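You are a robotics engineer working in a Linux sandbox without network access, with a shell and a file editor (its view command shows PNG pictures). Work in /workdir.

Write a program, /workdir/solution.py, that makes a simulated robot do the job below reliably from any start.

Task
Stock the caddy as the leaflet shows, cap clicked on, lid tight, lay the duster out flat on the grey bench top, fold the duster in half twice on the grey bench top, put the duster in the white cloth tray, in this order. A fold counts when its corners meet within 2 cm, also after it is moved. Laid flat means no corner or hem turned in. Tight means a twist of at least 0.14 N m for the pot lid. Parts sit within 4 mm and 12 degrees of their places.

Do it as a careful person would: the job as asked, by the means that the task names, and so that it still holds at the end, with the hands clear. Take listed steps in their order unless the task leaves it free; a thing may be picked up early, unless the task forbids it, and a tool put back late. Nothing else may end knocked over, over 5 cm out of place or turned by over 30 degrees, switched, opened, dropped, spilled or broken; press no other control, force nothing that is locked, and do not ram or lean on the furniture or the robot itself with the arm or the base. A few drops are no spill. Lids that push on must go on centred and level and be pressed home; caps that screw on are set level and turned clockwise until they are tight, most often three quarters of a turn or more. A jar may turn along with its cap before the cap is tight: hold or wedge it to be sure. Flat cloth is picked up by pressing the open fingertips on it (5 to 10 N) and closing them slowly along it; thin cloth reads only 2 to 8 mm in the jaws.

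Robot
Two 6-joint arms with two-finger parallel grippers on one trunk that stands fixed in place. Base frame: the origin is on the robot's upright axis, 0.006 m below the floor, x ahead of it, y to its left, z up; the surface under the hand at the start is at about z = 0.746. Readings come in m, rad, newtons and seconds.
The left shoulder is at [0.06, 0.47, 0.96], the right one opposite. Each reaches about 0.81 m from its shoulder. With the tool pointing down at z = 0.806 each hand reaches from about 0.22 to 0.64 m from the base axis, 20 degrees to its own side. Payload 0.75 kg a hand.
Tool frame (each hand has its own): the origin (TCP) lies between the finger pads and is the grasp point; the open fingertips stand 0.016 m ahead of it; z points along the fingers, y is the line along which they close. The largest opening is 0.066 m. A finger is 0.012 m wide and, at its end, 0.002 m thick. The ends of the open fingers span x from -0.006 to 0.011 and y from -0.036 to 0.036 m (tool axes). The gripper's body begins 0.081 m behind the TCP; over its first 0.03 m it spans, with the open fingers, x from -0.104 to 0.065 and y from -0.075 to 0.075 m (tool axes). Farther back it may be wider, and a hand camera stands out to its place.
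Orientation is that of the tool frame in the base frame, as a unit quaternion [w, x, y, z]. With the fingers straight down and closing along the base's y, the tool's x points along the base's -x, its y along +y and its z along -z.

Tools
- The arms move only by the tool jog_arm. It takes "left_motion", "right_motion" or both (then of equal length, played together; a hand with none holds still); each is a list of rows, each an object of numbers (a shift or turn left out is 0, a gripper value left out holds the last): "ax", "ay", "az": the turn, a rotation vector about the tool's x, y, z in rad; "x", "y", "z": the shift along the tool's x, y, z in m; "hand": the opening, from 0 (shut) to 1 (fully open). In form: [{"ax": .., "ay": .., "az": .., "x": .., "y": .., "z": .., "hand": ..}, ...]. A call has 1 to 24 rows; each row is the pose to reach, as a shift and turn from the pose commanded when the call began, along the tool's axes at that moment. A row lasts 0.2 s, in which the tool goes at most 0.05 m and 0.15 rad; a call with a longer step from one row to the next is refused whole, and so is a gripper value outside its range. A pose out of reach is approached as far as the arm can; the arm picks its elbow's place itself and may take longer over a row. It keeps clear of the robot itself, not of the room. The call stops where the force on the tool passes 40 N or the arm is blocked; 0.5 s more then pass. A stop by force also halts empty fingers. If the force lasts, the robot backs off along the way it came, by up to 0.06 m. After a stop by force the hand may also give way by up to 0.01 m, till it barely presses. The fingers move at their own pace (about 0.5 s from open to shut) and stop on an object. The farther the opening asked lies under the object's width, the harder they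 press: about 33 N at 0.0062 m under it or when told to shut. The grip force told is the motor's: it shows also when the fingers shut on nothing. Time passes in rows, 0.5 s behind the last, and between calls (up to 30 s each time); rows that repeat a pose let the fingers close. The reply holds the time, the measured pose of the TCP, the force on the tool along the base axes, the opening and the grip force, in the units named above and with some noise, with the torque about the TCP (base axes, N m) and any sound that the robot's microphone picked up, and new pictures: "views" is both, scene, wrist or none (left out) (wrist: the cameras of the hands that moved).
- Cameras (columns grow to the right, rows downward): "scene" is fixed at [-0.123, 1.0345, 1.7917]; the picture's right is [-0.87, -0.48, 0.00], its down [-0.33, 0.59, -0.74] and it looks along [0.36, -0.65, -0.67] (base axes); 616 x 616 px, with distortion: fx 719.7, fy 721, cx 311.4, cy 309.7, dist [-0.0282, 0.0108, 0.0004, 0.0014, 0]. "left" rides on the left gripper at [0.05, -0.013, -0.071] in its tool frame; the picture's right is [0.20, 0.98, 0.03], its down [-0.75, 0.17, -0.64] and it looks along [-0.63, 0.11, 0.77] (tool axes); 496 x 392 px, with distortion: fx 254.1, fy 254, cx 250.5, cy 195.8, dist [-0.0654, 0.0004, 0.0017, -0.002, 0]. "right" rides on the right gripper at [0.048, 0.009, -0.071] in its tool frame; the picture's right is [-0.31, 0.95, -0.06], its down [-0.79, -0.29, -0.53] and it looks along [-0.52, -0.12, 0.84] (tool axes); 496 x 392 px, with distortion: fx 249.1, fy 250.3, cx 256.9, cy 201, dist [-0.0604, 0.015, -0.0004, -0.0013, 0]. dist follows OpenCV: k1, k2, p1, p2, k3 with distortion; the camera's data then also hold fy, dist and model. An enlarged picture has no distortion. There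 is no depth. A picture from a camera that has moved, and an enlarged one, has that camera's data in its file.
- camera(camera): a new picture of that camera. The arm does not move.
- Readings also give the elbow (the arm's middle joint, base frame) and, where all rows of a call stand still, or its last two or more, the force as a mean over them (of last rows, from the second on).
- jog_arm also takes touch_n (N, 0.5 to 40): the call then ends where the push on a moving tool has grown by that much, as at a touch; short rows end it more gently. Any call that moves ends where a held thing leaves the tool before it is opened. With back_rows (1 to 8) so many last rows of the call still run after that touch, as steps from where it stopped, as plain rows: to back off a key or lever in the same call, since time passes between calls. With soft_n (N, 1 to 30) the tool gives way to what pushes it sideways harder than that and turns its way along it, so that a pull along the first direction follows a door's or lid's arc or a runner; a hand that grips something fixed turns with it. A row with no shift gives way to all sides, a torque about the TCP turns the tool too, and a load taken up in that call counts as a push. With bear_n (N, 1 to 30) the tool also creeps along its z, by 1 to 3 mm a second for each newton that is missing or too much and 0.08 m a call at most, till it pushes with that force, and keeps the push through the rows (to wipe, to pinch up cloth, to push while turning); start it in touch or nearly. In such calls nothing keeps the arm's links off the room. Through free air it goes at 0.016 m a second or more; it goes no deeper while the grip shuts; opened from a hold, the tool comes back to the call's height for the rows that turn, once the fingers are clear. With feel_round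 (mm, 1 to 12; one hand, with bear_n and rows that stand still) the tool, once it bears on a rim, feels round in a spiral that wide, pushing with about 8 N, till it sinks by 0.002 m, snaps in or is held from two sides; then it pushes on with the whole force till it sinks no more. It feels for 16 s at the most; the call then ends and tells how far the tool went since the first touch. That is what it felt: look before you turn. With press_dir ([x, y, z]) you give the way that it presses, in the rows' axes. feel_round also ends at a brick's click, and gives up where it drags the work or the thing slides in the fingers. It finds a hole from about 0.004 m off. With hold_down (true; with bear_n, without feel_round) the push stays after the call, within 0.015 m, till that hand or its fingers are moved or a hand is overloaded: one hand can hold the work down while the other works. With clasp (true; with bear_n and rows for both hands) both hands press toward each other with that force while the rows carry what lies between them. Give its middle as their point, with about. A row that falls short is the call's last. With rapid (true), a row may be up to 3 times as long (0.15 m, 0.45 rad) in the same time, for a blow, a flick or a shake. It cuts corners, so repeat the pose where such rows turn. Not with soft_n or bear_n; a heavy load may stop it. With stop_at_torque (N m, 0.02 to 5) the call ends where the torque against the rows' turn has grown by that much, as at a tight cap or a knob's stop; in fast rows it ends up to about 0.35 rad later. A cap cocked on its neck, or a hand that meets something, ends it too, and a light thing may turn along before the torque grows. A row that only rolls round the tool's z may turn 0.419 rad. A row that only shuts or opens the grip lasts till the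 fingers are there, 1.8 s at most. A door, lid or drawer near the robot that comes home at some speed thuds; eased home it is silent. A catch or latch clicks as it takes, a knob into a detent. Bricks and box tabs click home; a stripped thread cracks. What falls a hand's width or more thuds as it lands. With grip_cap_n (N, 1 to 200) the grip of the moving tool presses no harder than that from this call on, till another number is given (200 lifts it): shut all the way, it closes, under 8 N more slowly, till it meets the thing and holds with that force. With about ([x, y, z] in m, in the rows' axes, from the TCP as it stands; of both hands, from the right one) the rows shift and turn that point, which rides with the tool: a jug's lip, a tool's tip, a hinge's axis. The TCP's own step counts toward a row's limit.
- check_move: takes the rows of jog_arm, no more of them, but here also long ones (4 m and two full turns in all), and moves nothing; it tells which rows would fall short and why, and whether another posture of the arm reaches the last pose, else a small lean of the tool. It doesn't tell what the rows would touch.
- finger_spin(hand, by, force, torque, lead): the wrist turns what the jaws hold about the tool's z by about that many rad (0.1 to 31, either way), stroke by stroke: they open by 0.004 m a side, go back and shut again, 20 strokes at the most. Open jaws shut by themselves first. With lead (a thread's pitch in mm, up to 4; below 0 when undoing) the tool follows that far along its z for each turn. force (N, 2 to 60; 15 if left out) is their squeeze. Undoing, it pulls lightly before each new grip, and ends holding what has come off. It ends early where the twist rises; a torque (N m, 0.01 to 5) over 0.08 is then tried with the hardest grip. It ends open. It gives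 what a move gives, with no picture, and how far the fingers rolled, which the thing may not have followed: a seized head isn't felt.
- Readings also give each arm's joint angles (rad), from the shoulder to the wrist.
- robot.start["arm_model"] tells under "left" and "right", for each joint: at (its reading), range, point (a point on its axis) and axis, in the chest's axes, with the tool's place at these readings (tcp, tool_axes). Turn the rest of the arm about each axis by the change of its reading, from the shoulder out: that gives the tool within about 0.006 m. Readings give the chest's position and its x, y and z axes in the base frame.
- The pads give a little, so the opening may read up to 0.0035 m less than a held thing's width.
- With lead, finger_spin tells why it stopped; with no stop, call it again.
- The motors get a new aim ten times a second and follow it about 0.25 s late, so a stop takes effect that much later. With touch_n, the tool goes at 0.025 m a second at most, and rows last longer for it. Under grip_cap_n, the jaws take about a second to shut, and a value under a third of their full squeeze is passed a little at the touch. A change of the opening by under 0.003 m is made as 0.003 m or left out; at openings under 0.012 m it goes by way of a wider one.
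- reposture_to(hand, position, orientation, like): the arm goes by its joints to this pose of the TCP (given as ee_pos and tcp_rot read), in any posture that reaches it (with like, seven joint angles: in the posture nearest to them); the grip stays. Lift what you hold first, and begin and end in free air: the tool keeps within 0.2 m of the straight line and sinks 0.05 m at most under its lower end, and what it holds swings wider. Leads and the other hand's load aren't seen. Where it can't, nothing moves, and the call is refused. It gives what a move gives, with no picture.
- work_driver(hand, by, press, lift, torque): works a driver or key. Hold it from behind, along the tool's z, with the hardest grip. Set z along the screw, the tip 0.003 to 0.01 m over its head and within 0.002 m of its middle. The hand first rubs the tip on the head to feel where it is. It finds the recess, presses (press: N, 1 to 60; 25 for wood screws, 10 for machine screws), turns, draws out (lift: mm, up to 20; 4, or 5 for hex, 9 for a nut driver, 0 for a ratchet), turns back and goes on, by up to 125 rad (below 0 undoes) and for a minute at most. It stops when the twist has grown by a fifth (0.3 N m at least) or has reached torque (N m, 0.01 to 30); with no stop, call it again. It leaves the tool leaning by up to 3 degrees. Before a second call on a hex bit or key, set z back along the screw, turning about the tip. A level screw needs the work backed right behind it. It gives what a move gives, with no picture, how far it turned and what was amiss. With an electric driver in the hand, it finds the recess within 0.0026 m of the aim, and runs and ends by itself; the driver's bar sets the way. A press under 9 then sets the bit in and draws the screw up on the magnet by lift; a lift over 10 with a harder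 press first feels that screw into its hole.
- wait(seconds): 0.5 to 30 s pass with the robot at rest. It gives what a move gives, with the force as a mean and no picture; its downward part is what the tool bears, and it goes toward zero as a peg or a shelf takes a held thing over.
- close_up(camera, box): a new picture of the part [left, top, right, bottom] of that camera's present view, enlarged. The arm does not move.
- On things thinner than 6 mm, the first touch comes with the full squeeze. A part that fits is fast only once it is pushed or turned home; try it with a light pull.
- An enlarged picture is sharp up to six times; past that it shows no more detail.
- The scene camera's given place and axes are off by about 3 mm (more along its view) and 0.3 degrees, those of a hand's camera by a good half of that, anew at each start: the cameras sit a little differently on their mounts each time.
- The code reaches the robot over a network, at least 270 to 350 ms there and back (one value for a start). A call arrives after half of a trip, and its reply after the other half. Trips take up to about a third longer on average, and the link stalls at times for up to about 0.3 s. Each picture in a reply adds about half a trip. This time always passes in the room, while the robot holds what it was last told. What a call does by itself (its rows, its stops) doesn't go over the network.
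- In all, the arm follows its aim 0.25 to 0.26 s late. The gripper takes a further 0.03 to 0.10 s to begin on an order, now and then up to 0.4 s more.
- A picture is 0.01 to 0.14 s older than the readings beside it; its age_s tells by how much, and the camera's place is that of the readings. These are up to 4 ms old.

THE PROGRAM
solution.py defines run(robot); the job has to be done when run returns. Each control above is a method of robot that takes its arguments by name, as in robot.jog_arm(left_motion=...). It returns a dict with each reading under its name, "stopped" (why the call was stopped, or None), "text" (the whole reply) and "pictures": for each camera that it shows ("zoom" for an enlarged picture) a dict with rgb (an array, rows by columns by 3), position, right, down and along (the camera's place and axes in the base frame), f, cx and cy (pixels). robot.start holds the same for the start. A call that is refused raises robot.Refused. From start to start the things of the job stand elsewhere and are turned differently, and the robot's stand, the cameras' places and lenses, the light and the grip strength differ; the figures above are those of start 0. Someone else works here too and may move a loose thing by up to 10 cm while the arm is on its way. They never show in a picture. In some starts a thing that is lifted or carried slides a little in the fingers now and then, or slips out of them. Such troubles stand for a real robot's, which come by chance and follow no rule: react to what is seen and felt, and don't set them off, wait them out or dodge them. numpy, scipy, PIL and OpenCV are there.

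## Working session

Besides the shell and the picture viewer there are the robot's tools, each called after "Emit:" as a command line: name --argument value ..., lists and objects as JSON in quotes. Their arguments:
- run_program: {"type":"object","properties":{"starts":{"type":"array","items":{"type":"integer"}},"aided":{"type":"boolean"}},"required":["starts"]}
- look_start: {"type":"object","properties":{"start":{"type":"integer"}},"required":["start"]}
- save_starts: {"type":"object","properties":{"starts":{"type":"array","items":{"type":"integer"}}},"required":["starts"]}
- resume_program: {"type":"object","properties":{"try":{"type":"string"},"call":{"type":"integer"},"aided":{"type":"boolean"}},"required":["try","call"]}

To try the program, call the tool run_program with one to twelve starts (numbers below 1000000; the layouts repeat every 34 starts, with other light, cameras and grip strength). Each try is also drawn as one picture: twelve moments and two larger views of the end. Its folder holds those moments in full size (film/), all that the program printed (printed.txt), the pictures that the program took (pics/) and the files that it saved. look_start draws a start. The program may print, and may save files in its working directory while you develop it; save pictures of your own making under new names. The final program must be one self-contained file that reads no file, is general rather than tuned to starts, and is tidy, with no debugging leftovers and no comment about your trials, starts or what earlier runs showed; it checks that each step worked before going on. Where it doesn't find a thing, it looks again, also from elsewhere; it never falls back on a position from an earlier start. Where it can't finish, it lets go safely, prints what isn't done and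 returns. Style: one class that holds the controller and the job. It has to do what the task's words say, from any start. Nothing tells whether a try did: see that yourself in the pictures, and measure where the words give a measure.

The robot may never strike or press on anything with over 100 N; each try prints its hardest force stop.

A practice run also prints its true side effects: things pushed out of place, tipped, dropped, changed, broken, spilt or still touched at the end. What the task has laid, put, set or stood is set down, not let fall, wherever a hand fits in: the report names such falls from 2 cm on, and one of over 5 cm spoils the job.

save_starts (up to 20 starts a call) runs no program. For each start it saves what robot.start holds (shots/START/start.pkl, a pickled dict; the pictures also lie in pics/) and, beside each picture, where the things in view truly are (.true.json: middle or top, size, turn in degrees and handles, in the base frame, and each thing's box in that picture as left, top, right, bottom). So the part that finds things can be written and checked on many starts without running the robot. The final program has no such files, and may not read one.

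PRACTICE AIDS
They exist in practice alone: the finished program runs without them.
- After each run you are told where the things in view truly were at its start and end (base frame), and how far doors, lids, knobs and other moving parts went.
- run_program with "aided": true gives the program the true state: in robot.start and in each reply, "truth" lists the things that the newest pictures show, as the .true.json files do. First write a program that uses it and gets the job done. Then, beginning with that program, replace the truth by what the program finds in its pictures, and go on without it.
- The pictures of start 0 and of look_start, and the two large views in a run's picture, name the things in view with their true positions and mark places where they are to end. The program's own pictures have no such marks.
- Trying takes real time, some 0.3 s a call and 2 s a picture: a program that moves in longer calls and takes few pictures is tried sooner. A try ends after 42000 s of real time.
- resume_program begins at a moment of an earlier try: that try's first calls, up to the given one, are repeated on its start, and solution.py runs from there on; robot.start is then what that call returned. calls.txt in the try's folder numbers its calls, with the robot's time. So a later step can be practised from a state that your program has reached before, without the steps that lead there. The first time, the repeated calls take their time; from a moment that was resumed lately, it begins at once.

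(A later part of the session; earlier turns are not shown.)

```bash
cd /workdir && cat src/30_control.py && python dev/show.py bench_margin on_leaflet rim_of
```

```text
class Job:
    """The controller of both arms and the job that they do."""

    def __init__(self, robot):
        self.robot = robot
        self.now = dict(robot.start)
        pictures = robot.start["pictures"]
        self.wide = dict(pictures)
        self.grey = {kind: np.full(3, 155.0) for kind in itertools.product(pictures, (False, True))}
        self.scene_frame = camera_pose(pictures["scene"])
        self.q = {hand: self.read_joints(hand) for hand in HANDS}
        self.aim = {hand: self.q[hand] - GRAVITY_LAG for hand in HANDS}
        self.going = {hand: np.zeros(6) for hand in HANDS}
        self.sag = {hand: GRAVITY_LAG for hand in HANDS}
        self.stand = {hand: np.eye(4) for hand in HANDS}
        self.zero = {hand: np.zeros(6) for hand in HANDS}
        self.mount = {hand: inverse(self.tool(hand)) @ camera_pose(pictures[hand]) for hand in HANDS}
        self.told_mount = dict(self.mount)
        self.level = BENCH_HEIGHT
        self.bench = None
        self.place = {}
        self.seated = []
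        self.held = {hand: None for hand in HANDS}
        self.lost = {}
        self.mishaps = 0
        self.clicked = False
        self.lid_turn = 0.0
        self.stocker = "left"
        self.caddy_home = None
        self.site = None
        self.hem = None
        self.folds = 0
        self.hangs = 0
        self.pulls = 0
        self.ply = 0.0019
        self.random = np.random.default_rng(0)

    # ------------------------------------------------------------ readings

    def call(self, control, **arguments):
        reply = getattr(self.robot, control)(**arguments)
        self.now.update(reply)
        self.clicked |= any("heard" in line and ("snap" in line or "click" in line) for line in reply["text"].splitlines())
        for hand in HANDS:
            if hand + "_ee_pos" in reply:
                self.q[hand] = self.read_joints(hand)
        return reply

    def read_joints(self, hand):
        """The joint readings, sharpened by the tool's position, which is told more finely."""
        q = np.array(self.now[hand + "_joint angles"])[JOINTS]
        rates = joint_rates(hand, q)[3:]
        miss = np.array(self.now[hand + "_ee_pos"]) - forward(hand, q)[:3, 3]
        return q + rates.T @ np.linalg.solve(rates @ rates.T + 0.1 * np.eye(3), miss)

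    @staticmethod
    def sharpen(hand, q, tool):
        """The joint readings near q that give this reading of the tool's pose."""
        weights = np.repeat([0.3, 1.0], 3)
        here = inverse(forward(hand, q))
        rates = np.array([six_of(here @ forward(hand, q + 1e-5 * step)) for step in np.eye(6)]) * weights / 1e-5
        return q + np.linalg.solve(rates @ rates.T + 1e-4 * np.eye(6), rates @ (six_of(here @ tool) * weights))

    def tool(self, hand, q=None):
        """Where the tool truly is, now or at these joint readings."""
        return self.stand[hand] @ forward(hand, (self.q[hand] if q is None else q) + self.zero[hand])

    def posture(self, hand, tool):
        """The joint readings at which the tool truly has this pose."""
        return backward(hand, inverse(self.stand[hand]) @ tool) - self.zero[hand]

    def width(self, hand):
        return self.now[hand + "_grip_width"]

    def force(self, hand):
        return np.array(self.now[hand + "_wrist_force"])

    # ------------------------------------------------------------ motion

    def lead(self, hand, path):
        """Aims that run ahead of a joint path by what gravity and friction will hold each joint back."""
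        anchor, aims = self.q[hand], []
        for q in path:
            moved = ((q - anchor) * self.going[hand] > 0) | (np.abs(q - anchor) > 0.35 * FRICTION_LAG)
            self.going[hand] = np.where(moved, np.sign(q - anchor), self.going[hand])
            anchor = np.where(moved, q, anchor)
            aims.append(q - self.sag[hand] + self.going[hand] * FRICTION_LAG)
        return np.array(aims)

    def strain(self, hand, q, force):
        """How far the aims must lie beyond a posture for the fingers to push straight down."""
        return -force * joint_rates(hand, q + self.zero[hand], PADS)[5] / STIFFNESS

    def play(self, aims, widths=None, **options):
        """Send joint aims for one or both arms as rows; gives the last reply."""
        aims = {hand: np.clip(path, JOINT_LOW - JOINT_SPARE, JOINT_HIGH + JOINT_SPARE) for hand, path in aims.items()}
        count = max(len(path) for path in aims.values())
        frames = {hand: [forward(hand, q) for q in [self.aim[hand], *path] + [path[-1]] * (count - len(path))]
                  for hand, path in aims.items()}
        rows = {hand: [] for hand in aims}
        for i in range(count):
            steps = [six_of(inverse(path[i]) @ path[i + 1]) for path in frames.values()]
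            longest = max(max(length(step[:3]) / 0.148, length(step[3:]) / 0.049) for step in steps)
            pieces = int(longest / (3 if options.get("rapid") else 1)) + 1
            for hand, path in frames.items():
                opening = (widths or {}).get(hand)
                opening = opening if opening is None else np.broadcast_to(opening, count)[i]
                rows[hand] += [(between(path[i], path[i + 1], (k + 1) / pieces), opening) for k in range(pieces)]
        origin = {hand: path[0] for hand, path in frames.items()}
        total = len(next(iter(rows.values())))
        for chunk in np.array_split(np.arange(total), -(-total // 24)):
            motions = {}
            for hand in aims:
                motions[hand + "_motion"] = [self.row(inverse(origin[hand]) @ rows[hand][i][0], rows[hand][i][1])
                                             for i in chunk]
                origin[hand] = rows[hand][chunk[-1]][0]
            reply = self.call("jog_arm", **motions, **options)
            reply["whole"] = not reply["stopped"] and "out of reach" not in reply["text"]
            if not reply["whole"]:
                break
        for hand, path in aims.items():
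            self.aim[hand] = np.array(path[-1])
            if not reply["whole"]:
                self.aim[hand], self.sag[hand], self.going[hand] = self.q[hand], GRAVITY_LAG, np.zeros(6)
        return reply

    @staticmethod
    def row(step, opening=None):
        row = dict(zip(("ax", "ay", "az", "x", "y", "z"), map(float, six_of(step))))
        if opening is not None:
            row["hand"] = float(np.clip(opening / OPENING, 0, 1))
        return row

    def follow(self, paths, widths=None, touching=False, **options):
        """Move one or both arms along joint paths; in free air, learn how far they sag."""
        if any(q[1] > JOINT_HIGH[1] + 0.1 or q[2] < JOINT_LOW[2] - 0.2 for path in paths.values() for q in path):
            raise RuntimeError("a way leads out of reach")
        reply = self.play({hand: self.lead(hand, path) for hand, path in paths.items()}, widths, **options)
        if reply["stopped"] or "meet the other arm" in reply["text"]:
            raise RuntimeError(reply["stopped"] or "the arms are in each other's way")
        if reply["whole"] and not touching:
            for hand in paths:
                sag = self.q[hand] - self.aim[hand] + self.going[hand] * FRICTION_LAG
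                self.sag[hand] = sag - 0.5 * np.clip(sag - self.sag[hand], -0.005, 0.005)
                if (np.abs(sag - GRAVITY_LAG) > 0.025 + 2 * GRAVITY_LAG).any():
                    self.note('RESYNC', hand, sag * 1000)  #D
                    self.aim[hand], self.sag[hand] = self.aim[hand] + sag - GRAVITY_LAG, GRAVITY_LAG

    @staticmethod
    def eased(rows):
        """The parts of a way that its rows reach, with a soft start and end."""
        steps = np.r_[0.5, np.ones(max(0, int(np.ceil(rows - 1.25)))), 0.55, 0.2]
        return np.cumsum(steps) / steps.sum()

    def joint_path(self, hand, start, end, step=0.045):
        frames = [forward(hand, q) for q in np.linspace(start, end, 7)]
        moves = np.array([six_of(inverse(a) @ b) for a, b in zip(frames, frames[1:])])
        rows = max(6 * length(moves[:, :3]).max() / 0.14, 6 * length(moves[:, 3:]).max() / step,
                   np.abs(end - start).max() / 0.25)
        return [start + part * (end - start) for part in self.eased(rows)]

    def straight_path(self, hand, start, end, step=0.02):
        move = six_of(inverse(start) @ end)
        rows = max(length(move[:3]) / 0.12, length(move[3:]) / step)
        return [self.posture(hand, between(start, end, part)) for part in self.eased(rows)]

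    def slide(self, hand, goal, step=0.02, width=None, touching=False):
        self.follow({hand: self.straight_path(hand, self.tool(hand), goal, step)}, {hand: width}, touching)

    def approach(self, hand, goal, gaps, way=-UP):
        """Near a pose by stages, so that the arm learns its lag without turning back."""
        for gap in gaps:
            self.slide(hand, shifted(goal, -gap * way), 0.012)
            miss = goal[:3, 3] - gap * way - self.tool(hand)[:3, 3]
            if length(miss) > 0.018 or (miss @ way > 0.005 and -self.force(hand) @ way > 8):
                raise RuntimeError("something is in the hand's way")

    def set_jaws(self, hand, width):
        return self.play({hand: [self.aim[hand]]}, {hand: width})

    def stir(self, hand, radius):
        """Swing the fingertips once round by the wrist alone."""
        tool = forward(hand, self.aim[hand])
        wrist = carry(tool, -HAND_LENGTH * UP)
        swings = radius / (HAND_LENGTH + 0.03) * heading(np.arange(10) * 0.7 + 900 * radius)
        self.play({hand: [backward(hand, hinge(turn(way), wrist) @ tool) for way in swings] + [self.aim[hand]]})

    def push(self, hand, force):
        """Push straight down for a moment."""
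        aim, strain = self.aim[hand], self.strain(hand, self.q[hand], force)
        parts = np.r_[np.linspace(0, 1, int(force / 3) + 2)[1:], 1, 1, 0.5, 0]
        self.play({hand: aim + np.outer(parts, strain)})

    def bench_margin(self, spots):
        """How far places lie inside the bench's edges."""
        x, y, _ = np.moveaxis(carry(inverse(self.bench), spots), -1, 0)
        return np.minimum(-outside_box(x, y, BENCH_SIZE) - 0.01, spots[..., 0] - PLATFORM_EDGE - 0.04)
    def on_leaflet(self, view, points):
        """Whether points show against the leaflet, whose prints look like the things."""
        if "leaflet" not in self.place:
            return np.zeros(len(points), bool)
        local = inverse(self.place["leaflet"])
        eye, points = carry(local, view["eye"]), carry(local, points)
        normal = np.cross(EX, unit(LEAFLET_RISE))
        hits = eye + (points - eye) * (eye @ normal / np.maximum((eye - points) @ normal, 1e-6))[:, None]
        return (np.abs(hits[:, 0]) < LEAFLET_WIDTH / 2) & (hits[:, 2] > 0) & (points @ normal < 0.01)
def rim_of(share, grid):
    """The rim of the largest patch in a map of a level grid, if it is large enough for the duster."""
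    mask = (cv2.GaussianBlur(share, (0, 0), 1) > 0.5).astype(np.uint8)
    mask = cv2.morphologyEx(cv2.morphologyEx(mask, cv2.MORPH_CLOSE, np.ones((5, 5))), cv2.MORPH_OPEN, np.ones((3, 3)))
    contour = max(cv2.findContours(mask, cv2.RETR_EXTERNAL, cv2.CHAIN_APPROX_NONE)[0], key=cv2.contourArea, default=None)
    if contour is None or cv2.contourArea(contour) < 3000:
        return None
    return even_ring(ndimage.gaussian_filter1d(grid[contour[:, 0, 1], contour[:, 0, 0]], 1, axis=0, mode="wrap"))
```

```bash
cd /workdir && export PYTHONPATH=$PYTHONPATH:. && cat dev/ed.py && diff -rq src src_bak_128; grep -n "repeats" -r src dev/harness.py
```

```text
def sub(f,a,b,n=1):
    f='/workdir/src/'+f if '/' not in f else f
    s=open(f).read();assert a in s,(f,a);open(f,'w').write(s.replace(a,b,n))
def put(f,name,text):
    """replace the function or method `name` by text"""
    import re
    f='/workdir/src/'+f if '/' not in f else f
    s=open(f).read();m=re.search(r'^( *)(@staticmethod\n *)?def '+name+r'\(',s,re.M);assert m,(f,name)
    e=re.compile(r'\n+(?= {0,%d}\S)'%len(m[1])).search(s,m.end())
    open(f,'w').write(s[:m.start()]+text.strip('\n')+(s[e.start():] if e else '\n'))
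Files src/35_plan.py and src_bak_128/35_plan.py differ
Files src/60_stock.py and src_bak_128/60_stock.py differ
Files src/70_cloth.py and src_bak_128/70_cloth.py differ
Files src/90_job.py and src_bak_128/90_job.py differ
```

```bash
cd /workdir && export PYTHONPATH=$PYTHONPATH:. && cat > tmp/e1.py <<'E'
from dev.ed import *
sub('70_cloth.py',"        return cloth * (1 - bare) - bare\n","        return cloth * (self.bench_margin(grid) > -0.04) * (1 - bare) - bare\n")
sub('70_cloth.py',"""                      - 0.25 * ahead * self.loose_side() + 0.3""","""                      - 0.8 * self.repeats * (ahead * self.loose_side() > 0.7)
                      - 0.25 * ahead * self.loose_side() + 0.3""")
sub('70_cloth.py',"""        self.hem, self.folds, self.hangs, self.pulls = grips, 0, self.hangs + 1, 0
        stances, gathered = self.pinch(stances, 0.036,""","""        same_hem = self.hem and self.hem[2] * sum(outward.values()) @ self.site[:3, 0] > 1
        self.repeats = self.repeats + 1 if same_hem else 0
        self.hem, self.folds, self.hangs, self.pulls = grips, 0, self.hangs + 1, 0
        stances, gathered = self.pinch(stances, 0.04,""")
sub('70_cloth.py',"spots[depths.argmax()] - 0.027 * outward[hand]","spots[depths.argmax()] - 0.0325 * outward[hand]")
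sub('70_cloth.py',"[pose(np.eye(3), 0.027 * outward[hand])]","[pose(np.eye(3), 0.03 * outward[hand])]")
sub('70_cloth.py',"((0.0, 0.00225), (1.5, 0.00195), (3.0, 0.0))","((0.0, 0.00205), (1.5, 0.00195), (3.0, 0.0))")
sub('30_control.py',"        self.hangs = 0\n","        self.hangs = 0\n        self.repeats = 0\n")
sub('10_head.py',"np.array([-0.005, -0.002, 0.0])), (-0.15, 0.075, np.array([0.003, 0.0, 0.0]))]","np.array([-0.0035, -0.002, 0.0])), (-0.15, 0.075, np.array([0.006, 0.002, 0.0]))]")
sub('/workdir/dev/harness.py',"self.__dict__.setdefault('hangs', 0);","self.__dict__.setdefault('hangs', 0); self.__dict__.setdefault('repeats', 0);")
E
python tmp/e1.py && sed -i "s/V\['limit'\]=2700/V['limit']=4200/" tmp/y4.py && python build.py tmp/y4.py && diff src/60_stock.py src_bak_128/60_stock.py; diff src/35_plan.py src_bak_128/35_plan.py; python -c "import solution"
```

```text
UNKNOWN in_tool
unused: {'work'} set()
233,236c233
<         """The pose of a held part, which may have slid or swung between the pads: (score, pose).
< 
<         A swing that shows a bar end on is doubted, since the fingers' edges fit so small an outline.
<         """
---
>         """The pose of a held part, which may have slid or swung between the pads: (score, pose)."""
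242,246c239,241
<         askew = np.min([length(np.cross(unit(slides[:, :3, 3] - view["eye"]), slides[:, :3, 2])) for view in views], 0)
<         doubts = 0.04 + (name in BARS) * (0.15 * ramp(askew, 0.25, 0.15) + 0.06 * length(slides[:, :3, 2] - guess[:3, 2]))
<         best = (np.mean([agreement(view, outline, slides, 0.002) for view in views], 0) - doubts).argmax()
<         score, frame = polish(views, outline, slides[best], spread, pivot)
<         return max(options + [(score - doubts[best], frame)], key=lambda entry: entry[0])
---
>         scores = np.mean([agreement(view, outline, slides, 0.002) for view in views], 0)
>         score, frame = polish(views, outline, slides[scores.argmax()], spread, pivot)
>         return max(options + [(score - 0.04, frame)], key=lambda entry: entry[0])
298,299c293
<         seat, skip = self.seat(name), ("caddy", SEATS[name][0])
<         option = self.best_carry(self.stocker, name, seat, skip, grips[:-1])
---
>         option = self.best_carry(self.stocker, name, self.seat(name), ("caddy", SEATS[name][0]), grips[:-1])
302,304d295
<         if self.seated and not any(self.best_placing(self.stocker, (name, grip), seat, skip) for _, grip in grips[:-1]):
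<             spot = carry(inverse(self.place["caddy"]), seat[:3, 3])
<             return self.tow_toward(lambda caddy: abs(length(flat(carry(caddy, spot) - SHOULDER[self.stocker])) - 0.6))
391c382
<             if height < home + (0.0035 if name in BARS else 0.002) or name == "cap":
---
>             if height < home + 0.002 or name == "cap":
398d388
<             load = self.held[hand]
400,401c390
<             seen, self.held[hand] = self.load_pose(hand), load
<             return seen[2, 2] > np.cos(0.12) and length((seen - self.seat(name))[:3, 3]) < 0.014
---
>             return self.load_pose(hand)[2, 2] > np.cos(0.12) and length((self.load_pose(hand) - self.seat(name))[:3, 3]) < 0.014
70,71c70
<         points = hand_points(0.03)
<         points = np.vstack([points[points[:, 2] < -0.05], points[points[:, 2] >= -0.05][::5]])
---
>         points = hand_points(0.03)[hand_points(0.03)[:, 2] < -0.05]
```

```bash
cd /workdir && sed -n 1,330p src/60_stock.py
```

```text
    # ------------------------------------------------------------ planning holds

    def ease(self, hand, tool, width, skip, load=None, rises=(0.02, 0.045, 0.075), least=0.0005):
        """How good a pose is that is reached from above: the more, the better; None if it won't do."""
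        q = self.posture(hand, tool)
        if joint_room(q) < -0.07 or carry(tool, hand_points(width))[:, 2].min() < self.level - 0.003:
            return None
        way = [q] + [self.posture(hand, shifted(tool, rise * UP)) for rise in rises]
        room = min(map(joint_room, way))
        gap = min(self.clearance(hand, p, width, (*skip, "bench", "duster"), load) for p in way)
        if gap < least or room < -0.07 or np.abs(way[-1] - q).max() > 0.8:
            return None
        return (min(gap, 0.015) * 50 + min(room, 0.2) + 15 * min(room, 0.0) - 0.08 * (abs(q[3]) + abs(q[5]))
                - 2 * max(0.0, 0.95 - q[2]))

    def best_hold(self, hand, load, skip=()):
        """The best way to take a thing with a given grip: (ease, tool pose, opening) or None."""
        name, grip = load
        frame, count = self.place[name], BARS[name][0] * 2 if name in BARS else 32
        outward = bearing(frame[:3, :3].T @ (frame[:3, 3] - SHOULDER[hand])) * (name not in BARS)
        tools = [frame @ pose(about_z(outward + roll), 0) @ inverse(grip) for roll in np.arange(count) * 2 * np.pi / count]
        tools = [tool for tool in tools if abs(tool[2, 1]) < 0.3 and tool[2, 2] < 0]
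        if name in BARS:
            tools = [tool for tool in tools
                     if self.clearance(hand, self.posture(hand, tool), 2 * RADIUS[name], ("duster", *BARS)) > 0.002]
        to_duster = self.place.get("duster", frame)[:3, 3] - frame[:3, 3]
        shunned = 0.7 * unit(to_duster) * (length(to_duster) < 0.14)
        for play in (0.016, 0.01, 0.007):
            width = 2 * RADIUS[name] + play
            options = [(ease - abs(tool[2, 1]) - abs(tool[:3, 1] @ shunned) + 40 * play, tool, width) for tool in tools
                       for ease in [self.ease(hand, tool, width, (name, *skip))] if ease is not None]
            if options:
                return max(options, key=lambda option: option[0])
        return None

    def best_placing(self, hand, load, goal, skip=()):
        """The best tool pose that gives a held thing a pose, turned about the upright at will."""
        name, grip = load
        options = []
        for yaw in np.arange(32) * np.pi / 16:
            tool = hinge(about_z(yaw), carry(goal, HEIGHT[name] / 2 * UP)) @ goal @ inverse(grip)
            ease = self.ease(hand, tool, 2 * RADIUS[name] + 0.008, skip, load)
            if ease is not None:
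                options.append((ease + 0.2 * (name == "stone" and abs(np.sin(2 * yaw)) < 0.1), tool))
        return max(options, key=lambda option: option[0], default=None)

    def best_carry(self, hand, name, goal, skip, grips):
        """Of some (cost, grip), the one that best suits a thing's place and its goal: (ease, grip) or None."""
        random, options = np.random.default_rng(self.mishaps), []
        for cost, grip in grips:
            hold = self.best_hold(hand, (name, grip))
            placing = hold and (goal is None and (0.0,) or self.best_placing(hand, (name, grip), goal, skip))
            if placing:
                options.append((hold[0] + placing[0] - cost + 0.07 * self.mishaps * random.normal(), grip))
        return max(options, key=lambda option: option[0], default=None)

    def seat(self, name, height=None):
        """A part's pose in the caddy, or at another height over it."""
        hole, home = SEATS[name][:2]
        return self.place["caddy"] @ pose(np.eye(3), [*HOLES[hole][:2], home if height is None else height])

    def waysides(self, name, near, mover):
        """Poses on the bench with room for a thing, in reach of the hands that need it, the best first."""
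        spots = self.work_area(0.02)
        room = np.min([distance_to(other, frame, spots + 0.008 * UP)
                       for other, frame in self.place.items() if other != name], 0) - 0.035 * (name in BARS)
        reach = np.array([length(flat(spots - SHOULDER[hand])) for hand in (HANDS if name in BARS else (mover, self.stocker))])
        cost = 0.5 * length(flat(spots - near)) - 4 * np.minimum(room, 0.08) + np.abs(reach - 0.5).sum(0)
        good = (room > 0.04) & (reach.min(0) > 0.3) & (reach.max(0) < 0.68) & (self.bench_margin(spots) > 0.05)
        spots = spots[good][np.argsort(cost[good])][:60:6]
        if name not in BARS:
            return [pose(np.eye(3), spot) for spot in spots]
        return [pose(about_y(way * tilt), spot + [-way * HEIGHT[name] / 2, 0, RADIUS[name] + 0.002])
                for tilt in (np.pi / 2, 1.25, 0.95) for spot in spots for way in (-1, 1)]

    # ------------------------------------------------------------ picking and placing

    def load_pose(self, hand):
        return self.tool(hand) @ self.held[hand][1]

    def holds(self, hand, name):
        return -0.007 < self.width(hand) - 2 * RADIUS[name] < 0.005 and self.now[hand + "_grasp_force"] > 8

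    def sight(self, hand, name):
        """Correct a thing's place by a close look from the hand; gives how far it was off."""
        guess, middle = self.place[name], HEIGHT[name] / 2 * UP
        if name in BARS:
            view = self.look(hand, self.extent(name, margin=0.03))
            score, frame = polish([view], outline_of(name), guess, [0.015, 0.04, 0.05, 0.003, 0.001, 0.003], middle)
            self.track_rest([view])
            self.note('sight', name, score, self.miss(name, frame)); self.draw(view, [outline_of(name), outline_of('rest')], [frame, self.place['rest']], name)  #D
        else:
            score, frame = self.confirm(name, hand, guess, 0.012)
        if score < (0.4 if name == "stone" else 0.25):
            self.lost[name] = self.place.pop(name)[:3, 3]
            raise RuntimeError(f"the {name} is not where it was")
        self.place[name] = frame
        return length(carry(frame, middle) - carry(guess, middle))

    def close_on(self, hand, name, frame):
        """Shut the jaws on a thing that has this pose, which they centre between them."""
        self.play({hand: [self.aim[hand]] * 3}, {hand: np.array([2 * RADIUS[name] + 0.002, 2 * RADIUS[name] - 0.003, 0.0])})
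        self.note('closed', hand, name, self.width(hand))  #D
        if not self.holds(hand, name):
            raise RuntimeError(f"the jaws missed the {name}")
        grip = inverse(self.tool(hand)) @ frame
        pinched = carry(grip, carry(inverse(grip), PADS) * UP)
        self.held[hand] = (name, shifted(hinge(swing(grip[:3, 2], grip[:3, 2] * [1, 0, 1]), pinched) @ grip,
                                         -pinched * EY))

    def sees(self, hand, tool, name):
        """Whether a hand at this pose has a thing's foot in its camera's picture."""
        pixel = self.wide_pixels(hand, self.place[name][None, :3, 3], tool @ self.mount[hand])[0]
        return name in BARS or (pixel > 25).all() and (pixel + 25 < self.wide[hand]["rgb"].shape[1::-1]).all()

    def pick(self, hand, name, grip):
        tool = self.best_hold(hand, (name, grip))[1]
        rise = self.extent(name)[:, 2].max() - carry(tool, TIPS)[2] + 0.025
        lookouts = [shifted(tool, (rise + more) * UP - back * flat(tool[:3, 2]))
                    for more in (0.01, 0.05, 0.1) for back in (0.0, 0.04, 0.08, 0.12, 0.18)]
        lookout = next((lookout for lookout in lookouts if self.sees(hand, lookout, name)
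                        and self.clearance(hand, self.posture(hand, lookout), skip=("duster",)) > 0.003), None)
        if lookout is not None:
            self.travel(hand, self.posture(hand, lookout), OPENING)
        if lookout is not None or self.hover(hand, self.extent(name).mean(0), 0.22):
            self.sight(hand, name)
        for grip in [shifted(grip, back * UP) for back in (0.0, 0.001, 0.002)]:
            hold = self.best_hold(hand, (name, grip))
            if hold:
                break
        else:
            raise RuntimeError(f"the {name} can't be taken this way")
        _, tool, width = hold
        if lookout is None or np.abs(self.posture(hand, tool) - self.q[hand]).max() > 0.8:
            self.travel(hand, self.posture(hand, shifted(tool, rise * UP)))
        self.slide(hand, shifted(tool, (rise - 0.012) * UP), width=width)
        if name not in BARS and self.sees(hand, self.tool(hand), name) and self.sight(hand, name) > 0.004:
            raise RuntimeError(f"the {name} has moved")
        self.approach(hand, tool, (0.007,))
        self.slide(hand, tool, touching=True)
        short = (tool - self.tool(hand))[:3, 3] @ flat(tool[:3, 2])
        if short > 0.001:
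            self.slide(hand, shifted(tool, short * flat(tool[:3, 2])), touching=True)
        self.note('pick', name, (self.tool(hand) - tool)[:3, 3] * 1000, 'lean', np.arccos(-tool[2, 2]), 'play', width - 2 * RADIUS[name], 'room', joint_room(self.q[hand]))  #D
        self.lost[name] = self.extent(name).mean(0)
        del self.place[name]
        if self.tool(hand)[2, 3] > tool[2, 3] + 0.005:
            raise RuntimeError(f"the fingers don't get round the {name}")
        self.close_on(hand, name, tool @ grip)
        self.slide(hand, shifted(tool, 0.045 * UP), 0.012)

    def put_aside(self, hand):
        """Set the load down on the bench where it can be taken better, and draw the hand back."""
        name = self.held[hand][0]
        placings = (self.best_placing(hand, self.held[hand], goal)
                    for goal in self.waysides(name, self.load_pose(hand)[:3, 3], hand))
        _, tool = next(filter(None, placings), (0, None))
        if tool is None:
            raise RuntimeError(f"there is no room to set the {name} down")
        self.travel(hand, self.posture(hand, shifted(tool, 0.045 * UP)))
        self.approach(hand, tool, (0.008,))
        self.slide(hand, shifted(tool, -0.003 * UP), 0.005, touching=True)
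        self.place[name] = self.load_pose(hand)
        if name not in BARS:
            self.place[name] = pose(np.eye(3), flat(self.place[name][:3, 3]) + self.level * UP)
        self.let_go(hand)
        if name in BARS:
            self.lost[name] = self.extent(name, self.place.pop(name)).mean(0)

    def let_go(self, hand):
        name = self.held[hand][0]
        rise = self.extent(name, self.load_pose(hand))[:, 2].max() - carry(self.tool(hand), TIPS)[2] + 0.035
        self.set_jaws(hand, 2 * RADIUS[name] + 0.009)
        self.held[hand] = None
        self.slide(hand, shifted(self.tool(hand), rise * UP))

    def meeting(self, giver, grip):
        """Tool poses of giver and taker at which a bar passes into the taker's grip."""
        taker, (name, given) = OTHER[giver], self.held[giver]
        random, options = np.random.default_rng(0), []
        for _ in range(700):
            spot = np.array([random.uniform(0.34, 0.44), random.uniform(-0.1, 0.1), self.level + random.uniform(0.07, 0.22)])
            rotation = (about_z(SENSE[giver] * np.pi / 2 + random.uniform(-0.7, 0.7)) @ about_y(random.uniform(0.6, 1.1))
                        @ about_z(random.uniform(-0.6, 0.6)))
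            frame = pose(rotation, spot - 0.06 * rotation[:, 2])
            sides = BARS[name][0]
            tools = {giver: min((frame @ pose(about_z(flip), 0) @ inverse(given) for flip in (0, np.pi)), key=lambda tool: tool[2, 2]),
                     taker: frame @ pose(about_z(random.integers(sides) * 2 * np.pi / sides), 0) @ inverse(grip)}
            postures = {hand: self.posture(hand, tools[hand]) for hand in HANDS}
            room = min(*map(joint_room, postures.values()), joint_room(self.posture(taker, shifted(tools[taker], 0.06 * frame[:3, 2]))))
            if room > 0.1:
                first, second = (carry(tool, hand_points(0.03)[hand_points(0.03)[:, 2] < -0.03]) for tool in tools.values())
                gap = min(length(first[:, None] - second).min(), *(self.clearance(hand, postures[hand]) for hand in HANDS))
                options.append((min(room, 0.4) + 30 * min(gap, 0.04) + 60 * min(gap, 0.025) - 2 * spot[2]
                                - 0.05 * sum(abs(q[3]) + abs(q[5]) for q in postures.values()), tools))
        if not options:
            raise RuntimeError("the hands can't meet")
        return max(options, key=lambda option: option[0])[1]

    def hand_over(self, giver):
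        """Pass a bar that one hand holds across to the other, which takes it by its upper end."""
        taker, name = OTHER[giver], self.held[giver][0]
        grips = [grip_of(GRIP_AT[name], lean) for lean in LEANS]
        placings = [self.best_placing(taker, (name, grip), self.seat(name), ("caddy",)) for grip in grips]
        grip = grips[np.argmax([placing[0] - 0.1 * rank if placing else -9 for rank, placing in enumerate(placings)])]
        tools = self.meeting(giver, grip)
        relation = inverse(tools[giver] @ self.held[giver][1]) @ tools[taker]
        self.travel(giver, self.posture(giver, tools[giver]))
        frame = self.load_pose(giver)
        start = shifted(frame @ relation, 0.06 * frame[:3, 2])
        self.follow({taker: self.route(taker, self.posture(taker, shifted(start, 0.04 * flat(frame[:3, 2]))))
                     + self.straight_path(taker, shifted(start, 0.04 * flat(frame[:3, 2])), start)}, {taker: 0.04})
        views = [self.look(hand, self.extent(name, frame, 0.01)) for hand in HANDS]
        score, seen = self.fit_load(views, name, frame, carry(inverse(self.held[giver][1]), PADS) * UP)
        self.note('meet', score, (inverse(frame) @ seen)[:3, 3] * 1000, np.degrees(turn_vector((inverse(frame) @ seen)[:3, :3])), self.miss(name, seen))  #D
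        for view in views: self.draw(view, outline_of(name), seen, 'meet_' + name)  #D
        if score > 0.2:
            self.held[giver] = (name, inverse(self.tool(giver)) @ seen)
            if seen[:3, 2] @ frame[:3, 2] < np.cos(0.15):
                return self.slide(taker, shifted(start, 0.06 * flat(frame[:3, 2])))
        tool = self.load_pose(giver) @ relation
        self.approach(taker, tool, (0.045, 0.012, 0.0), -frame[:3, 2])
        self.close_on(taker, name, tool @ grip)
        self.held[giver] = None
        self.set_jaws(giver, 0.034)
        self.slide(giver, self.tool(giver) @ pose(np.eye(3), -0.05 * UP))
        spine = self.arm_spine(taker, self.q[taker])[:, :3]
        self.follow({giver: self.route(giver, self.resting_posture(giver, self.caddy_corners(), spine))})

    @staticmethod
    def fit_load(views, name, guess, pivot):
        """The pose of a held part, which may have slid or swung between the pads: (score, pose).

        A swing that shows a bar end on is doubted, since the fingers' edges fit so small an outline.
        """
        outline, spread = outline_of(name, True), [0.015, 0.05, 0.05 * (name in BARS), 0.002, 0.0012, 0.003]
        rolls = (0.0, np.pi / 6) if name == "rod" else (0.0,)
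        options = [polish(views, outline, guess @ pose(about_z(roll), 0), spread, pivot) for roll in rolls]
        slides = np.array([guess @ shifted(hinge(about_y(pitch), pivot), [x, 0, z]) for pitch, x, z in itertools.product(
            sorted(np.arange(-14, 15) * 0.06, key=abs), np.arange(-3, 4) * 0.003, np.arange(-6, 7) * 0.003)])
        askew = np.min([length(np.cross(unit(slides[:, :3, 3] - view["eye"]), slides[:, :3, 2])) for view in views], 0)
        doubts = 0.04 + (name in BARS) * (0.15 * ramp(askew, 0.25, 0.15) + 0.06 * length(slides[:, :3, 2] - guess[:3, 2]))
        best = (np.mean([agreement(view, outline, slides, 0.002) for view in views], 0) - doubts).argmax()
        score, frame = polish(views, outline, slides[best], spread, pivot)
        return max(options + [(score - doubts[best], frame)], key=lambda entry: entry[0])

    def stretched(self, hand, spot, slack):
        """The tool pose with the fingertips on a spot, or a little short of it, that strains the arm least; or None."""
        outward = bearing(spot - SHOULDER[hand])
        options = [(min(room, 0.02) - 0.01 * lean - 10 * short, tool)
                   for short in np.arange(0, slack, 0.002) for lean in np.arange(0, 1.01, 0.02)
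                   for tips in [spot + 0.002 * np.sin(lean) * UP - short * heading(outward)]
                   for tool in [pose(pointing_down(outward, lean), tips) @ pose(np.eye(3), -TIPS)]
                   for room in [joint_room(self.posture(hand, tool))] if room > -0.065]
        return max(options, key=lambda option: option[0], default=(0, None))[1]

    def drag(self, name, way):
        """Draw a low thing that can't be taken along the bench, with the fingertips on its top."""
        top = self.extent(name).mean(0) + (RADIUS[name] if name in BARS else HEIGHT[name] / 2) * UP
        hand = self.nearer_hand(top)
        tool, end = (self.stretched(hand, spot, 0.7 * RADIUS[name]) for spot in (top, top + way))
        if name not in (*BARS, "lid") or top[2] > self.level + 0.05 or tool is None or end is None:
            self.lost[name] = self.place.pop(name)[:3, 3] * UP + flat(top)
            raise RuntimeError(f"the {name} is out of reach")
        self.travel(hand, self.posture(hand, shifted(tool, 0.04 * UP)), 0.0)
        self.approach(hand, tool, (0.015, 0.003))
        self.lost[name] = self.place.pop(name)[:3, 3] * UP + flat(top) + way
        for parts in (np.zeros(3), np.linspace(0, 1, 12)):
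            path = [self.posture(hand, between(tool, end, part)) for part in parts]
            self.play({hand: self.lead(hand, path) + self.strain(hand, path[0], 3.5)})
            self.note('dragged', name, (self.tool(hand) - tool)[:3, 3] * 1000, self.force(hand), self.q[hand]); self.snap('drag', top)  #D
        self.slide(hand, shifted(end, 0.05 * UP))

    def fetch_bar(self, name):
        """Take a bar by its side, if possible with the hand that passes it on."""
        grips = [(20 * lower + 0.5 * abs(abs(lean) - 1.57) + 90 * ahead, grip_of(LOW_GRIP_AT[name] - lower, lean, ahead))
                 for lower in (0.0, 0.01, 0.02) for lean in (1.57, 1.35, 1.85, 2.15, -1.57, -1.85)
                 for ahead in (-0.004, -0.001, 0.0025)]
        frames = [self.place[name], self.place[name] @ pose(about_y(np.pi), HEIGHT[name] * UP)][:1 if name == "brush" else 2]
        for hand in (OTHER[self.stocker], self.stocker):
            options = []
            for frame in frames:
                self.place[name] = frame
                options += [(*option, frame) for option in [self.best_carry(hand, name, None, (), grips)] if option]
            if options:
                _, grip, self.place[name] = max(options, key=lambda option: option[0])
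                self.note('grip', name, carry(inverse(grip), PADS) * 1000, grip[:3, 2])  #D
                return self.pick(hand, name, grip)
        middle, across = self.extent(name).mean(0), unit(np.cross(self.place[name][:3, 2], UP))
        self.drag(name, 0.03 * max((across, -across), key=lambda way: min(
            self.bench_margin(middle + 0.02 * way) - 0.03,
            *(distance_to(other, frame, middle + 0.02 * way) for other, frame in self.place.items() if other != name))))

    def fetch(self, name):
        """Take a round part into the stocking hand, or else so that it can be put within its reach."""
        grips = [(0.12 * rank, grip_of(GRIP_AT[name], lean)) for rank, lean in enumerate(LEANS)]
        seat, skip = self.seat(name), ("caddy", SEATS[name][0])
        option = self.best_carry(self.stocker, name, seat, skip, grips[:-1])
        if option:
            return self.pick(self.stocker, name, option[1])
        if self.seated and not any(self.best_placing(self.stocker, (name, grip), seat, skip) for _, grip in grips[:-1]):
            spot = carry(inverse(self.place["caddy"]), seat[:3, 3])
            return self.tow_toward(lambda caddy: abs(length(flat(carry(caddy, spot) - SHOULDER[self.stocker])) - 0.6))
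        grips += [(1.2 + 100 * ahead, grip_of(min(GRIP_AT[name] + 0.007, HEIGHT[name] - 0.5 * ahead), lean, ahead))
                  for ahead in (0.003, 0.006, 0.008, 0.01, 0.012) for lean in (0.85, 0.92, 0.98, 1.01)]
        for hand in (self.stocker, OTHER[self.stocker]):
            possible = [entry for entry in grips if self.best_hold(hand, (name, entry[1]))]
            for goal in self.waysides(name, self.place[name][:3, 3], hand):
                option = self.best_carry(hand, name, goal, (), possible)
                if option:
                    self.note('far grip', name, carry(inverse(option[1]), TIPS) * 1000)  #D
                    self.pick(hand, name, option[1])
                    return self.put_aside(hand)
        spot = self.place[name][:3, 3]
        hand = self.nearer_hand(spot)
        if self.hover(hand, spot, 0.25):
            self.sight(hand, name)
        self.drag(name, 0.05 * unit(flat(SHOULDER[hand] - spot)))

    # ------------------------------------------------------------ stocking

    def track_caddy(self, view):
        """Correct the caddy's place by a hand's close view, or failing that by the scene camera."""
        for view in itertools.chain([view], map(self.look, ["scene"], [self.caddy_corners(margin=0.04)])):
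            for reach, angle in [(0.005, 0.0), (0.014, 0.0), (0.014, -0.15), (0.014, -0.3)]:
                guess = hinge(about_z(angle), self.seat("pot")[:3, 3]) @ self.place["caddy"]
                frame, shares, _ = fit_pose([view], caddy_outline, guess, np.array([0, 0, 5, 1, 1, 0]) * reach,
                                            np.geomspace(reach, 0.001, 6))
                self.note('track', shares, self.caddy_fits(view, frame, shares[0], 8 * reach), (frame - self.place["caddy"])[:3, 3] * 1000, self.miss("caddy", frame))  #D
```

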